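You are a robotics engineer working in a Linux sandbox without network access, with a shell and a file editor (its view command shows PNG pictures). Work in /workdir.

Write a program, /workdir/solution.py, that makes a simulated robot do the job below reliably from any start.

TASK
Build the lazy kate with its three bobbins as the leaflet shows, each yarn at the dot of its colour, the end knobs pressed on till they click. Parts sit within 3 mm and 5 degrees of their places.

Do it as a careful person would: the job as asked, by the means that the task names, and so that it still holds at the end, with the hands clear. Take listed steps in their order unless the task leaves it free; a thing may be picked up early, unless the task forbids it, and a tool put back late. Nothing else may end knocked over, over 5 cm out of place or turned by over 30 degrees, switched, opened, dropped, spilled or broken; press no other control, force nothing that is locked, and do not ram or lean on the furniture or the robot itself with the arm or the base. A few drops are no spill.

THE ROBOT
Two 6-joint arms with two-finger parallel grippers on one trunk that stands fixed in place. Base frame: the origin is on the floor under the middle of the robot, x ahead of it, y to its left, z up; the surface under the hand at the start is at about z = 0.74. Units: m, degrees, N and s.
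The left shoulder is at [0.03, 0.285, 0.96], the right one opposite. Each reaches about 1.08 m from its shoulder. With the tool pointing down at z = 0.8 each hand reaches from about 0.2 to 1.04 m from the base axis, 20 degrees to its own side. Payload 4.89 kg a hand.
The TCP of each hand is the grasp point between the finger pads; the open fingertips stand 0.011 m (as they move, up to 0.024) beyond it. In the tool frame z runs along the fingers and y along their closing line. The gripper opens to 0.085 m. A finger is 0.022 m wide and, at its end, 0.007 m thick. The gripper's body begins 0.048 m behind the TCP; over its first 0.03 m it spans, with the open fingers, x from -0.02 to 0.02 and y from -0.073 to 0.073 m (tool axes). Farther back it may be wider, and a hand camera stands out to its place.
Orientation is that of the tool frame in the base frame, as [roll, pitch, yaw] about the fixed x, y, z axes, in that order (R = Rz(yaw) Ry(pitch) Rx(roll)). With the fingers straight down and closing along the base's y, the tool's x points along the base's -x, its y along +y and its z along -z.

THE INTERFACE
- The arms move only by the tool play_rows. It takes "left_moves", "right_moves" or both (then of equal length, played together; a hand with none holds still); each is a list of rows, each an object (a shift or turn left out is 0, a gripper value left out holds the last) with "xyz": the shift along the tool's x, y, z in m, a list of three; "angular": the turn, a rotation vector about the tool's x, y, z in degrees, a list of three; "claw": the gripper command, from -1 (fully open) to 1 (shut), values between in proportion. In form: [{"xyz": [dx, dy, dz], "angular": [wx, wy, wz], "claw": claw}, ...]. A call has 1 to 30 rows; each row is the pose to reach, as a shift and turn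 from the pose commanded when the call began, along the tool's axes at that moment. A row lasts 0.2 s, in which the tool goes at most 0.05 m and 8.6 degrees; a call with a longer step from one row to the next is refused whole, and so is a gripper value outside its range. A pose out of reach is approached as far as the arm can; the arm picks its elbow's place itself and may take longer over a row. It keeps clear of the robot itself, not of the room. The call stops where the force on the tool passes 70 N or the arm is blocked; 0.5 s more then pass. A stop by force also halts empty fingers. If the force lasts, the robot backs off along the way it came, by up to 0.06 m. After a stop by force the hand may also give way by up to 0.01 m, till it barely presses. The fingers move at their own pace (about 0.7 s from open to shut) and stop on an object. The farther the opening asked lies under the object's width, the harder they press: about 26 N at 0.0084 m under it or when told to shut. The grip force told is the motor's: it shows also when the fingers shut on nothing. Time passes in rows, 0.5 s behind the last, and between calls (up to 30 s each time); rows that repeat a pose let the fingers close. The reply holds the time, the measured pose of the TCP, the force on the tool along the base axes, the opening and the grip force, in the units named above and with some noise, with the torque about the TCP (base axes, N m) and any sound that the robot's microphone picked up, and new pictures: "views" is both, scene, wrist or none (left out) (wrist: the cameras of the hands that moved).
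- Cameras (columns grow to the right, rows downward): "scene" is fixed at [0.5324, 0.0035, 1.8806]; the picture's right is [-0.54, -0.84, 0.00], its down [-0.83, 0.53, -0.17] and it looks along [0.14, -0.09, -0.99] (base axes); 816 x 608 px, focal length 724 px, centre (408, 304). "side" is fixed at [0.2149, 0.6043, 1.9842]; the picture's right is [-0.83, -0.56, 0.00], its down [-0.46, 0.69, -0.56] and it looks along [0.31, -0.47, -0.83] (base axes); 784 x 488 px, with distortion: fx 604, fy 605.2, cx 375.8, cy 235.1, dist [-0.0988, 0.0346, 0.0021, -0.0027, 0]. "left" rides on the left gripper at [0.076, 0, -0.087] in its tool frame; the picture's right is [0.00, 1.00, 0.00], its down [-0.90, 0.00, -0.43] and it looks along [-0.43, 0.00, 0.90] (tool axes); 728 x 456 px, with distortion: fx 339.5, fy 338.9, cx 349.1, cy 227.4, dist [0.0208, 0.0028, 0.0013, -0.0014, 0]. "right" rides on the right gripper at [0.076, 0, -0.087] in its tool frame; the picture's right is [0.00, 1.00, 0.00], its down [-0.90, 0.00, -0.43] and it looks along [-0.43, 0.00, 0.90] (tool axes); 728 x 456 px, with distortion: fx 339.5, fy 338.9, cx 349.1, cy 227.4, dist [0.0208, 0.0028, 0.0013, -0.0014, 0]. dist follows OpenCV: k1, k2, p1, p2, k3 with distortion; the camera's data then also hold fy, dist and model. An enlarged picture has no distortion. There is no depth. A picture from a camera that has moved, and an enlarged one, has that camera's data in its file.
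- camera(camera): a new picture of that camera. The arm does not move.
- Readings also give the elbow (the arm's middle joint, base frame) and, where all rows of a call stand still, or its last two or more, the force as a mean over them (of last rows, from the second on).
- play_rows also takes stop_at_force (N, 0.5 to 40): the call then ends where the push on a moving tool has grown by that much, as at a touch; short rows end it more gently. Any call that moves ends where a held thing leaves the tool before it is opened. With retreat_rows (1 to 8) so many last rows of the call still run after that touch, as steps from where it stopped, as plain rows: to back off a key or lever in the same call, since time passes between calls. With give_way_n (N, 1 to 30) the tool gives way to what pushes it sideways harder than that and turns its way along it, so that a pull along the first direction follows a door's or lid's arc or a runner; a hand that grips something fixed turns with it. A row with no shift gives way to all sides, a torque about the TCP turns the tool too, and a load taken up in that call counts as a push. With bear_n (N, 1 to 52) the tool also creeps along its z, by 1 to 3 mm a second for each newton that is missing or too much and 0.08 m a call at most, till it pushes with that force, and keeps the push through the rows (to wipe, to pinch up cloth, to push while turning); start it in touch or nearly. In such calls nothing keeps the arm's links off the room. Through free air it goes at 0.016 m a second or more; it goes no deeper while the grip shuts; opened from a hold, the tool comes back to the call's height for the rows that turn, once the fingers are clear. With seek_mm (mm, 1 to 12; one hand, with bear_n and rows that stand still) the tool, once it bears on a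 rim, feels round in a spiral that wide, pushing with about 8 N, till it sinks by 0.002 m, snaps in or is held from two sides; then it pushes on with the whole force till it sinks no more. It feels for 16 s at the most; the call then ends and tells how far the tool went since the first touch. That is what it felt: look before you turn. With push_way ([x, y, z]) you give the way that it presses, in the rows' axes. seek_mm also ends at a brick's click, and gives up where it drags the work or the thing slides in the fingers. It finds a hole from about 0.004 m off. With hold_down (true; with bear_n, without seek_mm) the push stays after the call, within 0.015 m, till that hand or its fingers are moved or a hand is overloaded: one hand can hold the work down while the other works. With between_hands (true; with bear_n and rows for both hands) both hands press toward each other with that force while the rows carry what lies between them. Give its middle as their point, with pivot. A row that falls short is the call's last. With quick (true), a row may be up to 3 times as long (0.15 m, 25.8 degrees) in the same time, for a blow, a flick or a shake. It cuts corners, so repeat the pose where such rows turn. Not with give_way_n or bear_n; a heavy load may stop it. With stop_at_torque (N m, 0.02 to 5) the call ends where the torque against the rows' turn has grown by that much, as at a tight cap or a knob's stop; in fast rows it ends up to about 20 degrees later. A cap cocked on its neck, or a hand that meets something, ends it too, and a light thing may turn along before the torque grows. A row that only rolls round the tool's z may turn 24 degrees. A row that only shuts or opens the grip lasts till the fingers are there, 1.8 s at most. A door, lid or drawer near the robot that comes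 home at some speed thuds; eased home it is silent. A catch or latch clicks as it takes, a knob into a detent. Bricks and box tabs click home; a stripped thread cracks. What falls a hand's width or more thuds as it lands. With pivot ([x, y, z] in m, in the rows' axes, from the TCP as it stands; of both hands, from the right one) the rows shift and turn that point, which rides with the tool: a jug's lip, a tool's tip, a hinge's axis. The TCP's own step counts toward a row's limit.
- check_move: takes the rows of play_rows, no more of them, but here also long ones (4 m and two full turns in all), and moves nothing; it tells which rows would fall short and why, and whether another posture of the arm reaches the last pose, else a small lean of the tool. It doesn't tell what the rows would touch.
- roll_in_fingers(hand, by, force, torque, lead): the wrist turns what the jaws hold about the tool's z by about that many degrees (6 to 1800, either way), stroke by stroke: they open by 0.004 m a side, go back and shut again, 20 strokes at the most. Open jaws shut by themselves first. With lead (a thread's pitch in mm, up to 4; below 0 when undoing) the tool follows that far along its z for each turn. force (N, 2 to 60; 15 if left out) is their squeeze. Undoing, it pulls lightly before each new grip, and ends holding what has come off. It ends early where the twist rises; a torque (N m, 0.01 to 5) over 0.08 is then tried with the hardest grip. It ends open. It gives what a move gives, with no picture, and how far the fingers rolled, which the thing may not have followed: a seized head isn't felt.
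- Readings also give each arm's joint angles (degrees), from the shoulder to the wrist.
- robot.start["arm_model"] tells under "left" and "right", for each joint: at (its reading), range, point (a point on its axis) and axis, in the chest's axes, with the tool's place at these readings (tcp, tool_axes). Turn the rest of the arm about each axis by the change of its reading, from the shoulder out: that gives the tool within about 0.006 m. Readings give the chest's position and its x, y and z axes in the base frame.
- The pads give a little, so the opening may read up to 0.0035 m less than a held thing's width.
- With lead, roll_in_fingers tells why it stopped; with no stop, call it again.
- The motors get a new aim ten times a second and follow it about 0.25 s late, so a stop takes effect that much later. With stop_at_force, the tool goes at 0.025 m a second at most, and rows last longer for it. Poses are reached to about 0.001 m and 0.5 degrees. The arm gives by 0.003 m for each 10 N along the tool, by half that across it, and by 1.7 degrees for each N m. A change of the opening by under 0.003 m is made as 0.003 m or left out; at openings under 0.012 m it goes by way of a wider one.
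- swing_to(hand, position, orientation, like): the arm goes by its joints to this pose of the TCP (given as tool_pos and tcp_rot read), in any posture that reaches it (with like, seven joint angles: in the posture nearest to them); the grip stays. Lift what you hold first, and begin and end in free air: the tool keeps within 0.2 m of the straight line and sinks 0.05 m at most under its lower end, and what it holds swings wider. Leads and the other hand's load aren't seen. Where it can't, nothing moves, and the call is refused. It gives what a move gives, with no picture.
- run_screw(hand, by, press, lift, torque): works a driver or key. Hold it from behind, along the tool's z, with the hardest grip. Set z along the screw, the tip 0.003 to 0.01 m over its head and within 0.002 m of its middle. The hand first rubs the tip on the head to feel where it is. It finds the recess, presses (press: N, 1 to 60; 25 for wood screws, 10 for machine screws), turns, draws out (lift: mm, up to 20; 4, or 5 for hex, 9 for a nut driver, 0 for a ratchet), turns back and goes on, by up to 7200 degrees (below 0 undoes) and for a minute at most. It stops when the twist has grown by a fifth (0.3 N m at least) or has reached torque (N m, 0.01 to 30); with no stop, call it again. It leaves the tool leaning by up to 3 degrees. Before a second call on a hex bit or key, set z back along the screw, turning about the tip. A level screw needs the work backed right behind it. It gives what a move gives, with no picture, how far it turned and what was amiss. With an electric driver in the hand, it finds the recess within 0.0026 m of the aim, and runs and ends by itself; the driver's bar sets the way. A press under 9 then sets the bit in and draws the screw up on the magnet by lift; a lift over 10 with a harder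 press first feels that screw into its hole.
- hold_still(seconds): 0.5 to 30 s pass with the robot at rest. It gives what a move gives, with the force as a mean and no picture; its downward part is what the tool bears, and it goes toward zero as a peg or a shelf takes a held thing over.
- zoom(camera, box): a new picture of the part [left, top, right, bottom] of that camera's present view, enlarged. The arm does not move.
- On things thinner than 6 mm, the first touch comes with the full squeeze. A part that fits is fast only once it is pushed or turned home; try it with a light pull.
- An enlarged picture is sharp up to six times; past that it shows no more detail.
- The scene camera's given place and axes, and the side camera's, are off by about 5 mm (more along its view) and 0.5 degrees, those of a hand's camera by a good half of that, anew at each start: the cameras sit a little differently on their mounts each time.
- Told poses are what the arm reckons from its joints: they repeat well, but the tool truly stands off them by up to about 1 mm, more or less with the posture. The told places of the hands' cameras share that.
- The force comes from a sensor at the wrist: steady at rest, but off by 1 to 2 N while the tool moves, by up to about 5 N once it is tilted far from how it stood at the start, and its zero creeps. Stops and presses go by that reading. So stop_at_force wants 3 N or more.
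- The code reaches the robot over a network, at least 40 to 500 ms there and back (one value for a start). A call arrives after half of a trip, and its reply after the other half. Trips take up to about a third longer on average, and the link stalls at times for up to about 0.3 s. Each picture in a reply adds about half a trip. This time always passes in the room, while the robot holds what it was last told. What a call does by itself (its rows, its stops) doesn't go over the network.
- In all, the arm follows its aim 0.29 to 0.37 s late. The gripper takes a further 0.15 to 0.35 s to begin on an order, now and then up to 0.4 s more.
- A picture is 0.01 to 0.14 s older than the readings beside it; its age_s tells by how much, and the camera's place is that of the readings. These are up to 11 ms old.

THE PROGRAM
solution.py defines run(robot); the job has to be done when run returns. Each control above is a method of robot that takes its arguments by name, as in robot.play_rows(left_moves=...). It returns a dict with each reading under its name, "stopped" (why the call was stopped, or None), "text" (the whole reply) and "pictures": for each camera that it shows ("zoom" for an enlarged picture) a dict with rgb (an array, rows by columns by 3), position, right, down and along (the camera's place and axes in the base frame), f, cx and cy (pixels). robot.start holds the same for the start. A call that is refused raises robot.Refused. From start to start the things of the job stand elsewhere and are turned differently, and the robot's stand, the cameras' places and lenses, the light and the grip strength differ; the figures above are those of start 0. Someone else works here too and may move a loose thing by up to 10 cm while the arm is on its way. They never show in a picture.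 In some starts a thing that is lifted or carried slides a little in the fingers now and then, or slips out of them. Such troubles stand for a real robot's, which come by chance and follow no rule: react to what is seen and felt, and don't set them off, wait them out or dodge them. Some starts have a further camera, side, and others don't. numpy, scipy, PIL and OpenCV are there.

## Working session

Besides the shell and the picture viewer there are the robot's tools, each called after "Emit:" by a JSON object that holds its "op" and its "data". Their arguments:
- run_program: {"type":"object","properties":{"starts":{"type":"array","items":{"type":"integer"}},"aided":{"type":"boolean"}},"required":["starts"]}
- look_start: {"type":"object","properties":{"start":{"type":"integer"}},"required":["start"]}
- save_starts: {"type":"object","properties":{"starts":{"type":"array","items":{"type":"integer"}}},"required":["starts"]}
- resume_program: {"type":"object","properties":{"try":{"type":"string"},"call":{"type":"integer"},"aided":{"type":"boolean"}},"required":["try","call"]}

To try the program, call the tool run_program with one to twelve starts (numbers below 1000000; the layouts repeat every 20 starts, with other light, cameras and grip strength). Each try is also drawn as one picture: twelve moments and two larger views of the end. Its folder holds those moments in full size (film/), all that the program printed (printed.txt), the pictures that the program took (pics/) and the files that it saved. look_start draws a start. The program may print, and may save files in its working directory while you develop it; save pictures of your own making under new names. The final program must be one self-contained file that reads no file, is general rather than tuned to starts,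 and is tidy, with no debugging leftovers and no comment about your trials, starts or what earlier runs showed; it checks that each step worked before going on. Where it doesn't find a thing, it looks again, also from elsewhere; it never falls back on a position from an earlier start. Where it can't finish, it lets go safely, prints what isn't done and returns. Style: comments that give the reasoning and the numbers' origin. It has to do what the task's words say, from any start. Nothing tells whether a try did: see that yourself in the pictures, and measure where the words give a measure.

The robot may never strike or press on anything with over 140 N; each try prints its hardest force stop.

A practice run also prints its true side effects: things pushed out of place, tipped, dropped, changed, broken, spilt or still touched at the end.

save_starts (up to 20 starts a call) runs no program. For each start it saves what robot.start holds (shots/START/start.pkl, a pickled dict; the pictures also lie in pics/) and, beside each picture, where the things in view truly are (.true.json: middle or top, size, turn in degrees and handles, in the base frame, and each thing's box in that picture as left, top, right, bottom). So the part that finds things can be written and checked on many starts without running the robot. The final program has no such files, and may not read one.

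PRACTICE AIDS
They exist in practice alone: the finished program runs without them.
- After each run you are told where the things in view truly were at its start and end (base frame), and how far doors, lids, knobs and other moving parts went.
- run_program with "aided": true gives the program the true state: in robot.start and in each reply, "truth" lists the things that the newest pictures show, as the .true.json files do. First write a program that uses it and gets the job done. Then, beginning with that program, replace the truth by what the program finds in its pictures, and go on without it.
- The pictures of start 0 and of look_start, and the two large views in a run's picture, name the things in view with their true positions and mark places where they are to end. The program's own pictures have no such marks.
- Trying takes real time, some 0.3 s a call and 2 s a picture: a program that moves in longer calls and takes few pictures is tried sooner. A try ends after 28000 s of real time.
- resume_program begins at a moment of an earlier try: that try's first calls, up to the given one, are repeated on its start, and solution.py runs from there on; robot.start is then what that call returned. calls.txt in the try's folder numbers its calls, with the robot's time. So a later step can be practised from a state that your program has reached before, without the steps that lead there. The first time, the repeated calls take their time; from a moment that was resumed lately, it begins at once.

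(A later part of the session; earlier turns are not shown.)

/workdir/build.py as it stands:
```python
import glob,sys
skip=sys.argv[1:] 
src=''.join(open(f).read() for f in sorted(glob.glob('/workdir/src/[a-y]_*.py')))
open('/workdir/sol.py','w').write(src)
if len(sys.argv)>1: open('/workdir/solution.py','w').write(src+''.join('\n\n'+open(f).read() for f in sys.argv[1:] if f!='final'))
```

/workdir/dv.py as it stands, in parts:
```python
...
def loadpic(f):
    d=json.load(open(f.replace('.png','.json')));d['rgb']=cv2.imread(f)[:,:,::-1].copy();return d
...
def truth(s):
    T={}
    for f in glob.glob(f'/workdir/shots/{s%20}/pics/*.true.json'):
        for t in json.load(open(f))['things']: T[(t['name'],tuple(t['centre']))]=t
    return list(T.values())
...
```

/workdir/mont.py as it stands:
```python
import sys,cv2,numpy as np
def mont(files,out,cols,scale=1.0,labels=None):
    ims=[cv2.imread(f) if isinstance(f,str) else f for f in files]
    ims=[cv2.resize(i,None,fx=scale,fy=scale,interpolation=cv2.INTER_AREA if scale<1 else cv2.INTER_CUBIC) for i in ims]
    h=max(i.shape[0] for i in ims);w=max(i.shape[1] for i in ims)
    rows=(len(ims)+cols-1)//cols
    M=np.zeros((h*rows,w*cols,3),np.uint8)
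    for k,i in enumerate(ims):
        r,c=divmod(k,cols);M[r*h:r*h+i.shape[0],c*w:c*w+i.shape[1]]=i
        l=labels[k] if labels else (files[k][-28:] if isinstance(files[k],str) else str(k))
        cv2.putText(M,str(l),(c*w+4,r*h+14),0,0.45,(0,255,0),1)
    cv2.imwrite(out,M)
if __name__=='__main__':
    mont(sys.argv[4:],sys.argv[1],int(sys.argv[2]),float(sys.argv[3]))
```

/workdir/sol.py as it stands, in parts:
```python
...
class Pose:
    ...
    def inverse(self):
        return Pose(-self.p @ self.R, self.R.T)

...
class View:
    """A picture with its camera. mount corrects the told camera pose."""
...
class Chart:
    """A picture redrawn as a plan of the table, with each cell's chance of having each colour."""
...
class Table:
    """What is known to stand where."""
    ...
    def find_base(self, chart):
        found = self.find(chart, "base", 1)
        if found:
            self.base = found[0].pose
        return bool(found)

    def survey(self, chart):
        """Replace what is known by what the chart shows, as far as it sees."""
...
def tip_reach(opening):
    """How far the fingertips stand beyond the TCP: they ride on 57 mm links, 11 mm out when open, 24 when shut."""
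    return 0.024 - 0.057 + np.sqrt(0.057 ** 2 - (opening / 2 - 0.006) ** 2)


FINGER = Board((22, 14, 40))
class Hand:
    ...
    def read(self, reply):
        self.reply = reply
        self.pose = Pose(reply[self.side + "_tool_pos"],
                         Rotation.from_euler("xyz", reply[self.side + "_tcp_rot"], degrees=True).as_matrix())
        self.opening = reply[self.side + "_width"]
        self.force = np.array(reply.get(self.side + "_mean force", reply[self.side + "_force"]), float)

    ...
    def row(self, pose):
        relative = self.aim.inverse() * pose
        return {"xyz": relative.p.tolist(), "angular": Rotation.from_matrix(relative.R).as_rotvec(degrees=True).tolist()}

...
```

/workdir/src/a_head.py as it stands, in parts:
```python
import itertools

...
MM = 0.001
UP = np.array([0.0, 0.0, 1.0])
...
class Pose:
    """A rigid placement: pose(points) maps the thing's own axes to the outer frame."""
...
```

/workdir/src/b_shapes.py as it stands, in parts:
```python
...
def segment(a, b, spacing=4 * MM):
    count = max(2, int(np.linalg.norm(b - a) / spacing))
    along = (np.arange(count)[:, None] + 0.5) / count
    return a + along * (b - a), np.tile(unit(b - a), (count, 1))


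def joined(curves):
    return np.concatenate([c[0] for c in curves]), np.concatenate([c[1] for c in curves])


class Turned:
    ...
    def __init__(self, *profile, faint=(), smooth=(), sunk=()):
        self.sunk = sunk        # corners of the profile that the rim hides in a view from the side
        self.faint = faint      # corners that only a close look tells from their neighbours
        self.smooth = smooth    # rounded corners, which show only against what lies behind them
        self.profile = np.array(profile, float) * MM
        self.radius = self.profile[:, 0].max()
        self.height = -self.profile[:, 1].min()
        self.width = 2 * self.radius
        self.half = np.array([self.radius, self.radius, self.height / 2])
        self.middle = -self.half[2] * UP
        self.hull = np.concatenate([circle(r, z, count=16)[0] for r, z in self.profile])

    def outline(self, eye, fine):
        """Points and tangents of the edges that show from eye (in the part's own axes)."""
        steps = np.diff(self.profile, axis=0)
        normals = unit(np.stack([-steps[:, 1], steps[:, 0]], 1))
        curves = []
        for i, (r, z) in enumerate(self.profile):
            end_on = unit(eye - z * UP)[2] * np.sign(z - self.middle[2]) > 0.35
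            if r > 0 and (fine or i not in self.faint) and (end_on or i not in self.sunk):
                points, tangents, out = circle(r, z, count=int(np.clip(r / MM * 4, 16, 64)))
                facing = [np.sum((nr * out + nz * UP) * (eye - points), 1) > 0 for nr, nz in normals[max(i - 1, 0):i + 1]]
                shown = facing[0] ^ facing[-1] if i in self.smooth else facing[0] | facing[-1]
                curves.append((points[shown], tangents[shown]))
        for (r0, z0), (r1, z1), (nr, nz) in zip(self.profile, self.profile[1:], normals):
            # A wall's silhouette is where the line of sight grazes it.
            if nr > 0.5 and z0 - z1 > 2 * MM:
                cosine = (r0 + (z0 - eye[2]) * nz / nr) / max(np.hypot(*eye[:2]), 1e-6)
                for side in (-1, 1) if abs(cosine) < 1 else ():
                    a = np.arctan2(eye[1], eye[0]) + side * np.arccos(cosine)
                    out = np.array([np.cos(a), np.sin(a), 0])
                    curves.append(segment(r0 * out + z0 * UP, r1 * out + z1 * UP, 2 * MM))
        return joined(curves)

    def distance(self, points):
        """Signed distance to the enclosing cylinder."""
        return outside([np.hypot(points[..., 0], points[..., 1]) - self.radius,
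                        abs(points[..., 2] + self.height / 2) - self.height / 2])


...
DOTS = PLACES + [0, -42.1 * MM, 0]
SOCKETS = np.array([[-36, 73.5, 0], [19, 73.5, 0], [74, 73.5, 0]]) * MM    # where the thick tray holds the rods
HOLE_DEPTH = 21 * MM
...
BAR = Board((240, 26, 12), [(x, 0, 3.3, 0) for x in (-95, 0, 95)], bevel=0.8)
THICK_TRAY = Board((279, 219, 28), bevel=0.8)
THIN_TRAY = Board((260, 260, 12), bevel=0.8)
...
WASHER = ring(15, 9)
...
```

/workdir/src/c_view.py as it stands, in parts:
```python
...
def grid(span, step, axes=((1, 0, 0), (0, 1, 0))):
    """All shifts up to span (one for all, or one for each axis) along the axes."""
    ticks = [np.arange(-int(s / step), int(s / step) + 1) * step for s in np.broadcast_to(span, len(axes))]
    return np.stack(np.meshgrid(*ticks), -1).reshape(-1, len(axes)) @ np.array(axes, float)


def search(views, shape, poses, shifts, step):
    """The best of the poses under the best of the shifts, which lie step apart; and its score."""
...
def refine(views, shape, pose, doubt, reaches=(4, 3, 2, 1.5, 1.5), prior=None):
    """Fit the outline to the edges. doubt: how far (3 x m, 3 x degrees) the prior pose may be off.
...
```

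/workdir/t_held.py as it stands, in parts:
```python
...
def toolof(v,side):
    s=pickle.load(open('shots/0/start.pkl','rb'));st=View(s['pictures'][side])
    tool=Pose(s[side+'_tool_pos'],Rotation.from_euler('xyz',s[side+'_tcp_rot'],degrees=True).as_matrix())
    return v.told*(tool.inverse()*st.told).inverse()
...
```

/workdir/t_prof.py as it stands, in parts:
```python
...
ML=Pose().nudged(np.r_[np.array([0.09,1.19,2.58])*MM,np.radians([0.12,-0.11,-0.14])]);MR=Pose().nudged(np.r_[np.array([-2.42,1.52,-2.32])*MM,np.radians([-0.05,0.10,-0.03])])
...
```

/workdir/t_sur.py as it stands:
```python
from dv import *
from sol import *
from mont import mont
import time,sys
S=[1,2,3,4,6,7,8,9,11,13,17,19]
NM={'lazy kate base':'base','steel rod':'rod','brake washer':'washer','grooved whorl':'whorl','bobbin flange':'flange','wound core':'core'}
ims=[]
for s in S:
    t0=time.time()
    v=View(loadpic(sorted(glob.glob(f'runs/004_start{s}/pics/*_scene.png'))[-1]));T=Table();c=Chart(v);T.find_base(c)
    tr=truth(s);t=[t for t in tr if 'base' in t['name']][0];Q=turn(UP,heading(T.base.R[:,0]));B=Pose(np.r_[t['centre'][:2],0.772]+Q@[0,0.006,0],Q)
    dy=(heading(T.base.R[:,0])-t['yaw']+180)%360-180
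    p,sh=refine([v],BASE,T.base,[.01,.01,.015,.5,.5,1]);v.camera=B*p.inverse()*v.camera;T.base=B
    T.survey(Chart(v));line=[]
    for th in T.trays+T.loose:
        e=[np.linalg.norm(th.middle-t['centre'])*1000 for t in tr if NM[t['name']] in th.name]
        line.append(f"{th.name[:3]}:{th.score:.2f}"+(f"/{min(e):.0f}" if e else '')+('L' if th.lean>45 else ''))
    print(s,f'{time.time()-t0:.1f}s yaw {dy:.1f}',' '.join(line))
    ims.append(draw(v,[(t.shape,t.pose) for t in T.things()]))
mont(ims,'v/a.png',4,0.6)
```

```bash
cd /workdir && cat > t_sock.py <<'E'
from dv import *
from sol import *
S=[1,2,3,4,6,7,8,9,11,13,17,19];A=[]
for s in S:
    v=View(loadpic(sorted(glob.glob(f'runs/004_start{s}/pics/*_scene.png'))[-1]));T=Table();c=Chart(v);T.find_base(c);T.survey(c)
    tr=truth(s);W=np.array([t['centre'] for t in tr if 'washer' in t['name']]);Rr=np.array([t['centre'] for t in tr if 'rod' in t['name']])
    w=np.array([t.middle for t in T.loose if t.name=='washer']);d=w.mean(0)-W.mean(0)
    P=T.trays[0].pose;r=P.inverse()(Rr+d);sg=np.sign(r[0,1]);r=r*sg;r=r[np.argsort(r[:,0]),:2]*1000
    k=P.inverse()(np.array([t.middle for t in T.loose if t.name=='knob']))*sg;b=P.inverse()([t.middle for t in T.loose if t.name=='bar'][0])*sg
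    print(s,r.round(1).ravel(),(P.inverse()(w).mean(0)*sg*1000).round(1)[:2],(k.mean(0)*1000).round(1)[:2],(b*1000).round(1)[:2]);A.append(r)
print(np.median(A,0))
E
python t_sock.py
```

```text
1 [-30.6  74.6  24.5  74.5  79.3  73.5] [-6.1 23.3] [ 24.4 -36.2] [  4.2 -90.6]
2 [-30.9  73.3  24.1  73.8  79.1  73.3] [-5.5 23. ] [ 24.2 -35.8] [  4.3 -90.7]
3 [-31.   74.5  24.   74.4  79.1  74.3] [-6. 23.] [ 24.  -36.5] [  4.2 -91.1]
4 [-40.6  75.7  14.5  75.3  69.6  74.9] [-16.   24.1] [ 13.6 -32.9] [ -5.9 -89.3]
6 [-30.2  74.2  24.6  73.9  79.4  73.6] [-5.7 23. ] [ 23.9 -35.9] [  4.5 -90.6]
7 [-29.7  74.   25.7  74.1  80.2  74.1] [-4.4 23.8] [ 25.1 -34.8] [  5.4 -88.7]
8 [-38.8  72.7  16.3  72.8  71.3  72.9] [-13.5  21.8] [ 16.4 -37.4] [ -3.5 -93.1]
9 [-41.2  74.   14.5  74.5  69.1  74.1] [-15.7  23.5] [ 14.7 -35.5] [ -5.8 -89.5]
11 [-31.9  73.9  23.3  72.8  78.3  72.6] [-7.2 22.4] [ 22.8 -36.9] [  3.4 -91.5]
13 [-39.6  75.2  14.6  74.5  69.9  74.7] [-15.2  24. ] [ 14.  -34.5] [ -5.9 -89.4]
17 [-30.   71.8  25.   71.6  79.7  72.4] [-4.7 20.5] [ 24.7 -38.2] [  4.4 -94. ]
19 [-30.4  74.1  24.7  74.6  79.7  74. ] [-5.7 23.2] [ 24. -36.] [  4.6 -90.1]
[[-30.9293  74.0614]
 [ 24.0785  74.2507]
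 [ 79.1001  73.8114]]
```

```bash
cd /workdir && sed -i 's/THICK_TRAY = Board((279, 219, 28)/THICK_TRAY = Board((270, 220, 28)/; s/\[\[-36, 73.5, 0\], \[19, 73.5, 0\], \[74, 73.5, 0\]\]/[[-35.5, 74, 0], [19.5, 74, 0], [74.5, 74, 0]]/' src/b_shapes.py && python build.py && python t_sock.py && python t_sur.py | cut -c1-50
```

```text
1 [-35.   75.3  20.1  75.2  74.9  74.1] [-10.5  23.9] [ 19.9 -35.5] [ -0.3 -89.9]
2 [-35.4  74.4  19.6  74.9  74.7  74.4] [-10.   24.1] [ 19.7 -34.7] [ -0.2 -89.6]
3 [-35.4  75.3  19.6  75.1  74.6  74.9] [-10.5  23.7] [ 19.5 -35.8] [ -0.5 -90.4]
4 [-34.1  75.8  20.9  75.4  76.   74.9] [-9.6 24.2] [ 19.9 -32.9] [  0.4 -89.3]
6 [-34.8  74.9  20.   74.6  74.8  74.3] [-10.3  23.8] [ 19.3 -35.1] [ -0.1 -89.8]
7 [-34.4  74.5  21.1  74.6  75.5  74.6] [-9.  24.3] [ 20.5 -34.2] [  0.8 -88.2]
8 [-35.4  72.5  19.6  73.2  74.6  73.8] [-9.6 21.9] [ 21. -37.] [  1.7 -92.9]
9 [-35.9  74.5  19.8  75.   74.4  74.7] [-10.3  24. ] [ 20.1 -34.9] [ -0.3 -89. ]
11 [-36.2  74.3  18.9  73.2  74.   73.1] [-11.5  22.9] [ 18.4 -36.4] [ -0.9 -91.1]
13 [-33.4  75.2  20.8  74.5  76.1  74.7] [-9. 24.] [ 20.3 -34.4] [  0.4 -89.4]
17 [-34.5  75.8  20.5  75.6  75.2  76.4] [-9.2 24.6] [ 20.2 -34.2] [ -0. -90.]
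19 [-35.1  74.6  20.   75.1  75.   74.6] [-10.4  23.7] [ 19.4 -35.5] [  0.2 -89.6]
[[-35.0727  74.7542]
 [ 19.9768  74.9841]
 [ 74.8384  74.6425]]
1 2.2s yaw 0.4 thi:0.45 thi:0.36 was:0.58/2 was:0.
2 2.2s yaw 0.0 thi:0.41 thi:0.25 was:0.57/2 was:0.
3 2.0s yaw -0.0 thi:0.49 thi:0.33 was:0.59/1 was:0
4 2.0s yaw 0.0 thi:0.40 thi:0.31 was:0.62/1 was:0.
6 2.1s yaw 0.3 thi:0.45 thi:0.29 was:0.58/3 was:0.
7 2.1s yaw -0.2 thi:0.41 thi:0.31 was:0.49/1 was:0
8 2.2s yaw 0.2 thi:0.41 thi:0.35 was:0.60/1 was:0.
9 2.0s yaw -0.5 thi:0.41 thi:0.34 was:0.57/2 was:0
11 2.0s yaw 0.9 thi:0.45 thi:0.38 was:0.54/3 was:0
13 2.0s yaw -0.5 thi:0.40 thi:0.38 was:0.61/1 was:
17 2.1s yaw -0.8 thi:0.43 thi:0.30 was:0.59/2 was:
19 2.0s yaw 0.1 thi:0.45 thi:0.34 was:0.59/2 was:0
```

```bash
cd /workdir && sed -i 's/\[\[-35.5, 74, 0\], \[19.5, 74, 0\], \[74.5, 74, 0\]\]/[[-35, 75, 0], [20, 75, 0], [75, 75, 0]]/' src/b_shapes.py && python - <<'E'
s=open('src/b_shapes.py').read()
s=s.replace('''        self.profile = np.array(profile, float) * MM
''','''        self.profile = np.array(profile, float) * MM
        self.squash = np.ones(3)
''')
s=s.replace('''                    curves.append(segment(r0 * out + z0 * UP, r1 * out + z1 * UP, 2 * MM))
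        return joined(curves)
''','''                    curves.append(segment(r0 * out + z0 * UP, r1 * out + z1 * UP, 2 * MM))
        return [part * self.squash for part in joined(curves)]

    def squashed(self, *by):
        other = copy.copy(self)
        other.squash = np.array(by, float)
        return other
''')
open('src/b_shapes.py','w').write(s)
s=open('src/a_head.py').read().replace("import itertools","import copy\nimport functools\nimport itertools");open('src/a_head.py','w').write(s)
E
python build.py; cat > t_sq.py <<'E'
from t_prof import *
exec(open('t_held.py').read().split("cases=")[0].split('\n',1)[1])
cases=[(123,[0.1,-0.5,15.5]),(150,[-0.23,-0.5,14.9]),(175,[-0.3,-0.5,14.9])]
res=[]
for sx in(0.96,0.98,1,1.02):
  for sy in(0.90,0.92,0.94,0.96):
   for sz in(1,):
    shape=WASHER.squashed(sx,sy,sz);row=[]
    for n,h in cases:
        v=P(n,ML);T=toolof(v,'left');w=0.0267
        v.blockers=[(FINGER,T*Pose([0,sg*(w/2+0.007),tip_reach(w)])) for sg in(-1,1)]
        g=T*Pose(np.array(h)*MM,flip)
        p,sc=search([v],shape,[g],grid((0,0.001,0.003),0.0004,np.eye(3)),0.0004)
        p,sh=refine([v],shape,p,[.002,.002,.002,.5,.5,0]);row.append(np.r_[(T.inverse()*p).p*1000,sc,sh])
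    print(sx,sy,np.mean(row,0).round(2))
E
python t_sq.py
```

```text
0.96 0.9 [ 1.58 -0.55 12.77  0.54  0.77]
0.96 0.92 [ 1.01 -0.6  13.42  0.54  0.61]
0.96 0.94 [ 0.62 -0.66 13.96  0.54  0.58]
0.96 0.96 [ 0.58 -0.75 14.11  0.48  0.53]
0.98 0.9 [ 0.74 -0.51 13.94  0.58  0.74]
0.98 0.92 [ 0.5  -0.58 14.23  0.56  0.72]
0.98 0.94 [ 0.24 -0.64 14.6   0.57  0.64]
0.98 0.96 [ 0.18 -0.64 14.72  0.5   0.6 ]
1 0.9 [-0.04 -0.51 14.96  0.59  0.72]
1 0.92 [-0.57 -0.51 15.7   0.56  0.75]
1 0.94 [-0.61 -0.6  15.73  0.55  0.67]
1 0.96 [-0.68 -0.71 15.88  0.49  0.61]
1.02 0.9 [-0.83 -0.49 16.01  0.56  0.7 ]
1.02 0.92 [-1.37 -0.51 16.77  0.52  0.72]
1.02 0.94 [-1.75 -0.53 17.27  0.49  0.74]
1.02 0.96 [-1.75 -0.65 17.3   0.44  0.63]
```

```bash
cd /workdir && ls && cat build.py && wc -l src/*.py
```

```text
build.py
dv.py
lib0.py
mont.py
pics
runs
shots
sol.py
solution.py
src
start0
t_cal.py
t_col.py
t_conv.py
t_core.py
t_dim.py
t_geo.py
t_held.py
t_knob.py
t_prof.py
t_sock.py
t_sq.py
t_sur.py
v
x1.py
x2.py
x3.py
import glob,sys
skip=sys.argv[1:] 
src=''.join(open(f).read() for f in sorted(glob.glob('/workdir/src/[a-y]_*.py')))
open('/workdir/sol.py','w').write(src)
if len(sys.argv)>1: open('/workdir/solution.py','w').write(src+''.join('\n\n'+open(f).read() for f in sys.argv[1:] if f!='final'))
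   69 src/a_head.py
  168 src/b_shapes.py
  164 src/c_view.py
  228 src/d_survey.py
  108 src/e_hand.py
    4 src/z_log.py
  741 total
```

```bash
cd /workdir && cat src/a_head.py src/b_shapes.py
```

```text
import copy
import functools
import itertools

import cv2
import numpy as np
from scipy.optimize import least_squares
from scipy.spatial.transform import Rotation

MM = 0.001
UP = np.array([0.0, 0.0, 1.0])


# ---------------------------------------------------------------- geometry

def unit(v):
    v = np.asarray(v, float)
    return v / np.maximum(np.linalg.norm(v, axis=-1, keepdims=True), 1e-12)


def turn(axis, degrees):
    return Rotation.from_rotvec(unit(axis) * np.radians(degrees)).as_matrix()


def angle_between(a, b):
    return float(np.degrees(np.arccos(np.clip(unit(a) @ unit(b), -1, 1))))


def heading(v):
    return float(np.degrees(np.arctan2(v[1], v[0])))


def swing(a, b):
    """The smallest rotation that takes direction a to direction b."""
    axis = np.cross(a, b)
    if np.linalg.norm(axis) < 1e-9:
        axis = np.cross(a, [0.6, 0.8, 0.1])
    return turn(axis, angle_between(a, b))


class Pose:
    """A rigid placement: pose(points) maps the thing's own axes to the outer frame."""

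    def __init__(self, p=(0, 0, 0), R=None):
        self.p = np.array(p, float)
        self.R = np.eye(3) if R is None else np.array(R, float)

    def __call__(self, points):
        return np.asarray(points, float) @ self.R.T + self.p

    def __mul__(self, other):
        return Pose(self(other.p), self.R @ other.R)

    def inverse(self):
        return Pose(-self.p @ self.R, self.R.T)

    def shifted(self, by):
        return Pose(self.p + by, self.R)

    def raised(self, by):
        return self.shifted(UP * by)

    def nudged(self, six):
        """Shifted and turned (radians, about its own origin) along the outer axes."""
        return Pose(self.p + six[:3], Rotation.from_rotvec(six[3:]).as_matrix() @ self.R)

    @property
    def axis(self):
        return self.R[:, 2]


# ------------------------------------------------------------------ shapes
# A shape's origin is the middle of its top face and its z points up. All sizes
# are in mm, as measured in enlarged pictures of the parts.

def circle(radius, z, centre=(0, 0), count=48):
    """Points, tangents and outward directions round a level circle."""
    a = np.linspace(0, 2 * np.pi, count, endpoint=False)
    out = np.stack([np.cos(a), np.sin(a), 0 * a], 1)
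    return radius * out + [centre[0], centre[1], z], np.cross(UP, out), out


def segment(a, b, spacing=4 * MM):
    count = max(2, int(np.linalg.norm(b - a) / spacing))
    along = (np.arange(count)[:, None] + 0.5) / count
    return a + along * (b - a), np.tile(unit(b - a), (count, 1))


def joined(curves):
    return np.concatenate([c[0] for c in curves]), np.concatenate([c[1] for c in curves])


class Turned:
    """A round part, given by its (radius, height) profile from the top's middle outward and down."""

    def __init__(self, *profile, faint=(), smooth=(), sunk=()):
        self.sunk = sunk        # corners of the profile that the rim hides in a view from the side
        self.faint = faint      # corners that only a close look tells from their neighbours
        self.smooth = smooth    # rounded corners, which show only against what lies behind them
        self.profile = np.array(profile, float) * MM
        self.squash = np.ones(3)
        self.radius = self.profile[:, 0].max()
        self.height = -self.profile[:, 1].min()
        self.width = 2 * self.radius
        self.half = np.array([self.radius, self.radius, self.height / 2])
        self.middle = -self.half[2] * UP
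        self.hull = np.concatenate([circle(r, z, count=16)[0] for r, z in self.profile])

    def outline(self, eye, fine):
        """Points and tangents of the edges that show from eye (in the part's own axes)."""
        steps = np.diff(self.profile, axis=0)
        normals = unit(np.stack([-steps[:, 1], steps[:, 0]], 1))
        curves = []
        for i, (r, z) in enumerate(self.profile):
            end_on = unit(eye - z * UP)[2] * np.sign(z - self.middle[2]) > 0.35
            if r > 0 and (fine or i not in self.faint) and (end_on or i not in self.sunk):
                points, tangents, out = circle(r, z, count=int(np.clip(r / MM * 4, 16, 64)))
                facing = [np.sum((nr * out + nz * UP) * (eye - points), 1) > 0 for nr, nz in normals[max(i - 1, 0):i + 1]]
                shown = facing[0] ^ facing[-1] if i in self.smooth else facing[0] | facing[-1]
                curves.append((points[shown], tangents[shown]))
        for (r0, z0), (r1, z1), (nr, nz) in zip(self.profile, self.profile[1:], normals):
            # A wall's silhouette is where the line of sight grazes it.
            if nr > 0.5 and z0 - z1 > 2 * MM:
                cosine = (r0 + (z0 - eye[2]) * nz / nr) / max(np.hypot(*eye[:2]), 1e-6)
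                for side in (-1, 1) if abs(cosine) < 1 else ():
                    a = np.arctan2(eye[1], eye[0]) + side * np.arccos(cosine)
                    out = np.array([np.cos(a), np.sin(a), 0])
                    curves.append(segment(r0 * out + z0 * UP, r1 * out + z1 * UP, 2 * MM))
        return [part * self.squash for part in joined(curves)]

    def squashed(self, *by):
        other = copy.copy(self)
        other.squash = np.array(by, float)
        return other

    def distance(self, points):
        """Signed distance to the enclosing cylinder."""
        return outside([np.hypot(points[..., 0], points[..., 1]) - self.radius,
                        abs(points[..., 2] + self.height / 2) - self.height / 2])


class Board:
    """A box with circles (x, y, radius, z) marked on or bored into its top face."""

    def __init__(self, size, circles=(), middle_y=0, bevel=0):
        self.corner = (np.array(size, float) - bevel) * MM / 2      # an edge shows along the middle of its bevel
        self.half = np.array(size, float) * MM / 2
        self.middle = np.array([0, middle_y * MM, -self.half[2]])
        self.circles = np.array(circles, float).reshape(-1, 4) * MM
        self.width, self.height = 2 * self.half[1:]
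        self.hull = self.middle + self.half * list(itertools.product((-1, 1), repeat=3))

    def outline(self, eye, fine):
        curves = []
        if eye[2] > 0:
            curves += [circle(r, z, (x, y), 24) for x, y, r, z in self.circles]
        for i, j in ((0, 1), (0, 2), (1, 2)):
            for si, sj in itertools.product((-1, 1), repeat=2):
                if max(si * (eye - self.middle)[i] - self.half[i], sj * (eye - self.middle)[j] - self.half[j]) > 0:
                    at, along = np.zeros(3), np.zeros(3)
                    at[[i, j]] = si * self.corner[i], sj * self.corner[j]
                    along[3 - i - j] = self.corner[3 - i - j]
                    curves.append(segment(self.middle + at - along, self.middle + at + along, 8 * MM))
        return joined(curves)

    def distance(self, points):
        return outside(np.moveaxis(abs(points - self.middle) - self.half, -1, 0))


def outside(gaps):
    gaps = np.asarray(gaps)
    return np.linalg.norm(np.maximum(gaps, 0), axis=0) + np.minimum(gaps.max(axis=0), 0)


def two_ended(height, *profile, **corners):
    """A round part that is the same either way up, from the upper half of its profile."""
    last = 2 * len(profile) - 1
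    return Turned(*profile, *[(r, -height - z) for r, z in reversed(profile)],
                  **{kind: which + tuple(last - i for i in which) for kind, which in corners.items()})


def ring(radius, height):
    """A disc with 0.8 mm chamfers, whose 8.6 mm bore has a 1 mm lead-in."""
    return two_ended(height, (4.3, -1), (5.3, 0), (radius - 0.8, 0), (radius, -0.8), faint=(1, 2), sunk=(0,))


def rod_top(length):
    """So much (m) of a rod from its thin end down."""
    shaft = [(3, -25), (4, -25.5), (4, -length / MM)] if length > 26 * MM else [(3, -length / MM)]
    return Turned((0, 0), (1.8, 0), (3, -3), *shaft)


PLACES = np.array([[-95, 0, 0], [0, 0, 0], [95, 0, 0]]) * MM     # the base's holes, 6 mm off its centre line
DOTS = PLACES + [0, -42.1 * MM, 0]
SOCKETS = np.array([[-35, 75, 0], [20, 75, 0], [75, 75, 0]]) * MM    # where the thick tray holds the rods
HOLE_DEPTH = 21 * MM
SOCKET_DEPTH = 22 * MM

BASE = Board((290, 100, 32), [c for x in (-95, 0, 95) for c in ((x, 0, 4.15, -1), (x, -42.1, 9, 0.1))], -6, 0.8)
BAR = Board((240, 26, 12), [(x, 0, 3.3, 0) for x in (-95, 0, 95)], bevel=0.8)
THICK_TRAY = Board((270, 220, 28), bevel=0.8)
THIN_TRAY = Board((260, 260, 12), bevel=0.8)
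LEAFLET = Board((420, 300, 4))
LEAFLET_LEAN = 60
ROD = Turned((0, 0), (1.8, 0), (3, -3), (3, -25), (4, -25.5), (4, -151), (3, -152), (0, -152))
WASHER = ring(15, 9)
WHORL = ring(28, 14)
FLANGE = ring(28, 10)
CORE = two_ended(70, (3.8, 0), (5.25, 0), (6.25, -2.4), (16.8, -1.5), (19, -0.8), (21.2, -3),
                 faint=(1,), smooth=(4, 5), sunk=(0, 1, 2, 3))
KNOB = Turned((0, 0), (9, 0), (11.5, -4.9), (11.5, -17), (9, -19), (0, -19), smooth=(2, 3, 4))

YARNS = ("red", "yellow", "blue")
SHAPES = {"rod": ROD, "washer": WASHER, "whorl": WHORL, "flange": FLANGE, "bar": BAR, "knob": KNOB,
          "base": BASE, "thick tray": THICK_TRAY, "thin tray": THIN_TRAY, "leaflet": LEAFLET,
          **{yarn + " core": CORE for yarn in YARNS}}


class Thing:
    def __init__(self, name, pose, score=1.0):
        self.name, self.pose, self.score = name, pose, score
        self.shape = SHAPES[name]

    @property
    def middle(self):
        return self.pose(self.shape.middle)

    @property
    def hull(self):
        return self.pose(self.shape.hull)

    @property
    def lean(self):
        return angle_between(self.pose.axis, UP)

    def distance(self, points):
        return self.shape.distance(self.pose.inverse()(points))
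```

```bash
cd /workdir && cat src/c_view.py
```

```text
# ------------------------------------------------------------------ seeing

class View:
    """A picture with its camera. mount corrects the told camera pose."""

    def __init__(self, picture, mount=Pose()):
        self.rgb = np.ascontiguousarray(picture["rgb"], np.float32)
        axes = np.array([picture["right"], picture["down"], picture["along"]], float).T
        self.told = Pose(picture["position"], Rotation.from_matrix(axes).as_matrix())
        self.camera = self.told * mount
        self.focal = np.array([picture["f"], picture.get("fy", picture["f"])], float)
        self.centre = np.array([picture["cx"], picture["cy"]], float) - 0.5     # told from the first pixel's corner
        self.dist = picture.get("dist")
        self.size = np.array(self.rgb.shape[1::-1])
        self.blockers = []      # (shape, pose) of what may hide the thing looked at
        self._blurred = {}

    def project(self, points, camera=None):
        camera = camera or self.camera
        q = (np.asarray(points, float) - camera.p) @ camera.R
        depth = np.maximum(q[..., 2], 1e-3)
        x, y = np.clip(q[..., 0] / depth, -2, 2), np.clip(q[..., 1] / depth, -2, 2)
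        if self.dist is not None:
            k1, k2, p1, p2, k3 = self.dist
            r = x * x + y * y
            gain = 1 + r * (k1 + r * (k2 + r * k3))
            x, y = x * gain + 2 * p1 * x * y + p2 * (r + 2 * x * x), y * gain + p1 * (r + 2 * y * y) + 2 * p2 * x * y
        return np.stack([x, y], -1) * self.focal + self.centre

    def contains(self, pixels, margin=3):
        return np.all((pixels >= margin) & (pixels <= self.size - 1 - margin), axis=-1)

    def pixel_size(self, point):
        return float((point - self.camera.p) @ self.camera.axis / self.focal[0])

    def at_height(self, point, z):
        """Where the line of sight through point (or each of several) meets the level z."""
        ray = point - self.camera.p
        return self.camera.p + ray * (z - self.camera.p[2]) / ray[..., 2:]

    def hidden(self, points):
        """Whether a blocker (taken as its enclosing box) lies between the camera and each point."""
        hidden = np.zeros(points.shape[:-1], bool)
        for shape, pose in self.blockers:
            back = pose.inverse()
            eye = back(self.camera.p) - shape.middle
            rays = back(points) - shape.middle - eye + 1e-12
            a, b = (-shape.half - eye) / rays, (shape.half - eye) / rays
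            enter, leave = np.minimum(a, b).max(-1), np.maximum(a, b).min(-1)
            hidden |= (enter < leave) & (enter < 1) & (leave > 0)
        return hidden

    def blurred(self, sigma):
        """The smoothed picture, lifted a little so that grain in the dark is no large relative change."""
        if sigma not in self._blurred:
            self._blurred[sigma] = cv2.GaussianBlur(self.rgb, (0, 0), sigma) + 25
        return self._blurred[sigma]

    @staticmethod
    def sample(image, pixels):
        flat = np.asarray(pixels, np.float32).reshape(-1, 2)
        padded = np.pad(flat, ((0, -len(flat) % 1024), (0, 0))).reshape(-1, 1024, 2)
        values = cv2.remap(image, padded, None, cv2.INTER_LINEAR, borderMode=cv2.BORDER_REPLICATE)
        return values.reshape(-1, *image.shape[2:])[:len(flat)].reshape(*pixels.shape[:-1], *image.shape[2:])

    def edges_of(self, shape, pose):
        """The shape's visible edge points (own axes), their pixels and their normals in the picture."""
        points, tangents = shape.outline(pose.inverse()(self.camera.p), self.pixel_size(pose.p) < FINE_PIXEL)
        pixels = self.project(pose(points))
        along = unit(self.project(pose(points + tangents * 1e-4)) - pixels)
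        keep = self.contains(pixels) & ~self.hidden(pose(points))
        return points[keep], pixels[keep], along[keep][:, ::-1] * [1, -1]

    def scores(self, shape, pose, shifts, sigma):
        """How well the picture's edges follow the outline (0 to 1), for each shift of the pose."""
        points, _, normals = self.edges_of(shape, pose)
        if len(points) < 8:
            return np.zeros(len(shifts))
        thin = slice(None, None, 1 + len(points) // 160)
        points, normals = points[thin], normals[thin]
        pixels = self.project(pose(points) + shifts[:, None])
        image = self.blurred(sigma)

        def step(way):
            return np.linalg.norm(np.log(self.sample(image, pixels + way * sigma) / self.sample(image, pixels - way * sigma)), axis=-1)

        across, along = step(normals), step(normals[:, ::-1] * [1, -1])
        # Texture and crossing edges change the picture along the outline too, and so earn nothing.
        return np.mean((across - along) / (across + along + EDGE_STEP) * self.contains(pixels), axis=1)

    def match(self, shape, pose, reach, sigma):
        """For each outline point the nearest clear edge within reach pixels across it, with a weight."""
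        points, pixels, normals = self.edges_of(shape, pose)
        if len(points) == 0:
            return points, pixels, normals, np.zeros(0)
        offsets = np.arange(-reach - 1.5, reach + 1.6, 0.5)
        line = pixels[:, None] + offsets[:, None] * normals[:, None]
        side = normals[:, None, ::-1] * [1, -1]
        profile = sum(self.sample(self.blurred(sigma), line + side * k * sigma) for k in (-1.5, 0, 1.5)) / 3
        profile /= profile.mean(axis=1, keepdims=True)      # an edge counts alike in light and shade
        slope = np.linalg.norm(profile[:, 4:] - profile[:, :-4], axis=-1) * sigma
        left, middle, right = slope[:, :-2], slope[:, 1:-1], slope[:, 2:]
        offsets = offsets[3:-3]
        clear = (middle >= left) & (middle > right)
        strength = clear * middle ** 2 / (middle ** 2 + EDGE_STEP ** 2)
        best = np.arange(len(points)), np.argmax(strength * np.exp(-(offsets / reach) ** 2), axis=1)
        fine = 0.25 * (left[best] - right[best]) / np.minimum(left[best] - 2 * middle[best] + right[best], -1e-9)
        return points, pixels + (offsets[best[1]] + np.clip(fine, -0.5, 0.5))[:, None] * normals, normals, strength[best]


EDGE_STEP = 0.08        # a relative change of colour well above the grain: about 5 % in each channel
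FINE_PIXEL = 0.22 * MM  # with pixels under this, both edges of a 0.8 mm chamfer show apart


def grid(span, step, axes=((1, 0, 0), (0, 1, 0))):
    """All shifts up to span (one for all, or one for each axis) along the axes."""
    ticks = [np.arange(-int(s / step), int(s / step) + 1) * step for s in np.broadcast_to(span, len(axes))]
    return np.stack(np.meshgrid(*ticks), -1).reshape(-1, len(axes)) @ np.array(axes, float)


def search(views, shape, poses, shifts, step):
    """The best of the poses under the best of the shifts, which lie step apart; and its score."""
    best = None
    for pose in poses:
        score = np.mean([view.scores(shape, pose, shifts, round(max(0.7, 0.6 * step / view.pixel_size(pose.p)), 1))
                         for view in views], axis=0)
        if best is None or score.max() > best[1]:
            best = pose.shifted(shifts[score.argmax()]), float(score.max())
    return best


def misfit(view, matches, pose, camera=None):
    points, pixels, normals, _ = matches
    return np.sum((view.project(pose(points), camera) - pixels) * normals, axis=1)


def refine(views, shape, pose, doubt, reaches=(4, 3, 2, 1.5, 1.5), prior=None):
    """Fit the outline to the edges. doubt: how far (3 x m, 3 x degrees) the prior pose may be off.

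    Returns the pose and the share of its outline that lies on edges."""
    prior = prior or pose
    doubt = np.array(doubt, float) * np.repeat([1, np.radians(1)], 3) + 1e-7
    share = 0.0
    for reach in reaches:
        matches = [view.match(shape, pose, reach, max(0.7, reach / 4)) for view in views]
        clear = np.concatenate([m[3] for m in matches])
        if len(clear) < 8:
            return pose, 0.0

        def errors(trial):
            return np.concatenate([misfit(view, m, trial) for view, m in zip(views, matches)])

        for _ in range(3):
            error = errors(pose)
            slopes = np.stack([(errors(pose.nudged(d * 1e-5)) - error) / 1e-5 for d in np.eye(6)], 1) * doubt
            # Neighbouring points err together, so each counts as if it were good to 2 pixels only.
            weight = clear / (1 + (3 * error / reach) ** 2) / 2 ** 2
            off = np.r_[pose.p - prior.p, Rotation.from_matrix(pose.R @ prior.R.T).as_rotvec()] / doubt
            pose = pose.nudged(-doubt * np.linalg.solve(slopes.T * weight @ slopes + np.eye(6), slopes.T @ (weight * error) + off))
        pixel = np.concatenate([np.full(len(m[3]), view.pixel_size(pose.p)) for view, m in zip(views, matches)])
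        share = float(np.mean(clear * (abs(errors(pose)) < np.maximum(1, 0.25 * MM / pixel))))
    return pose, share
```

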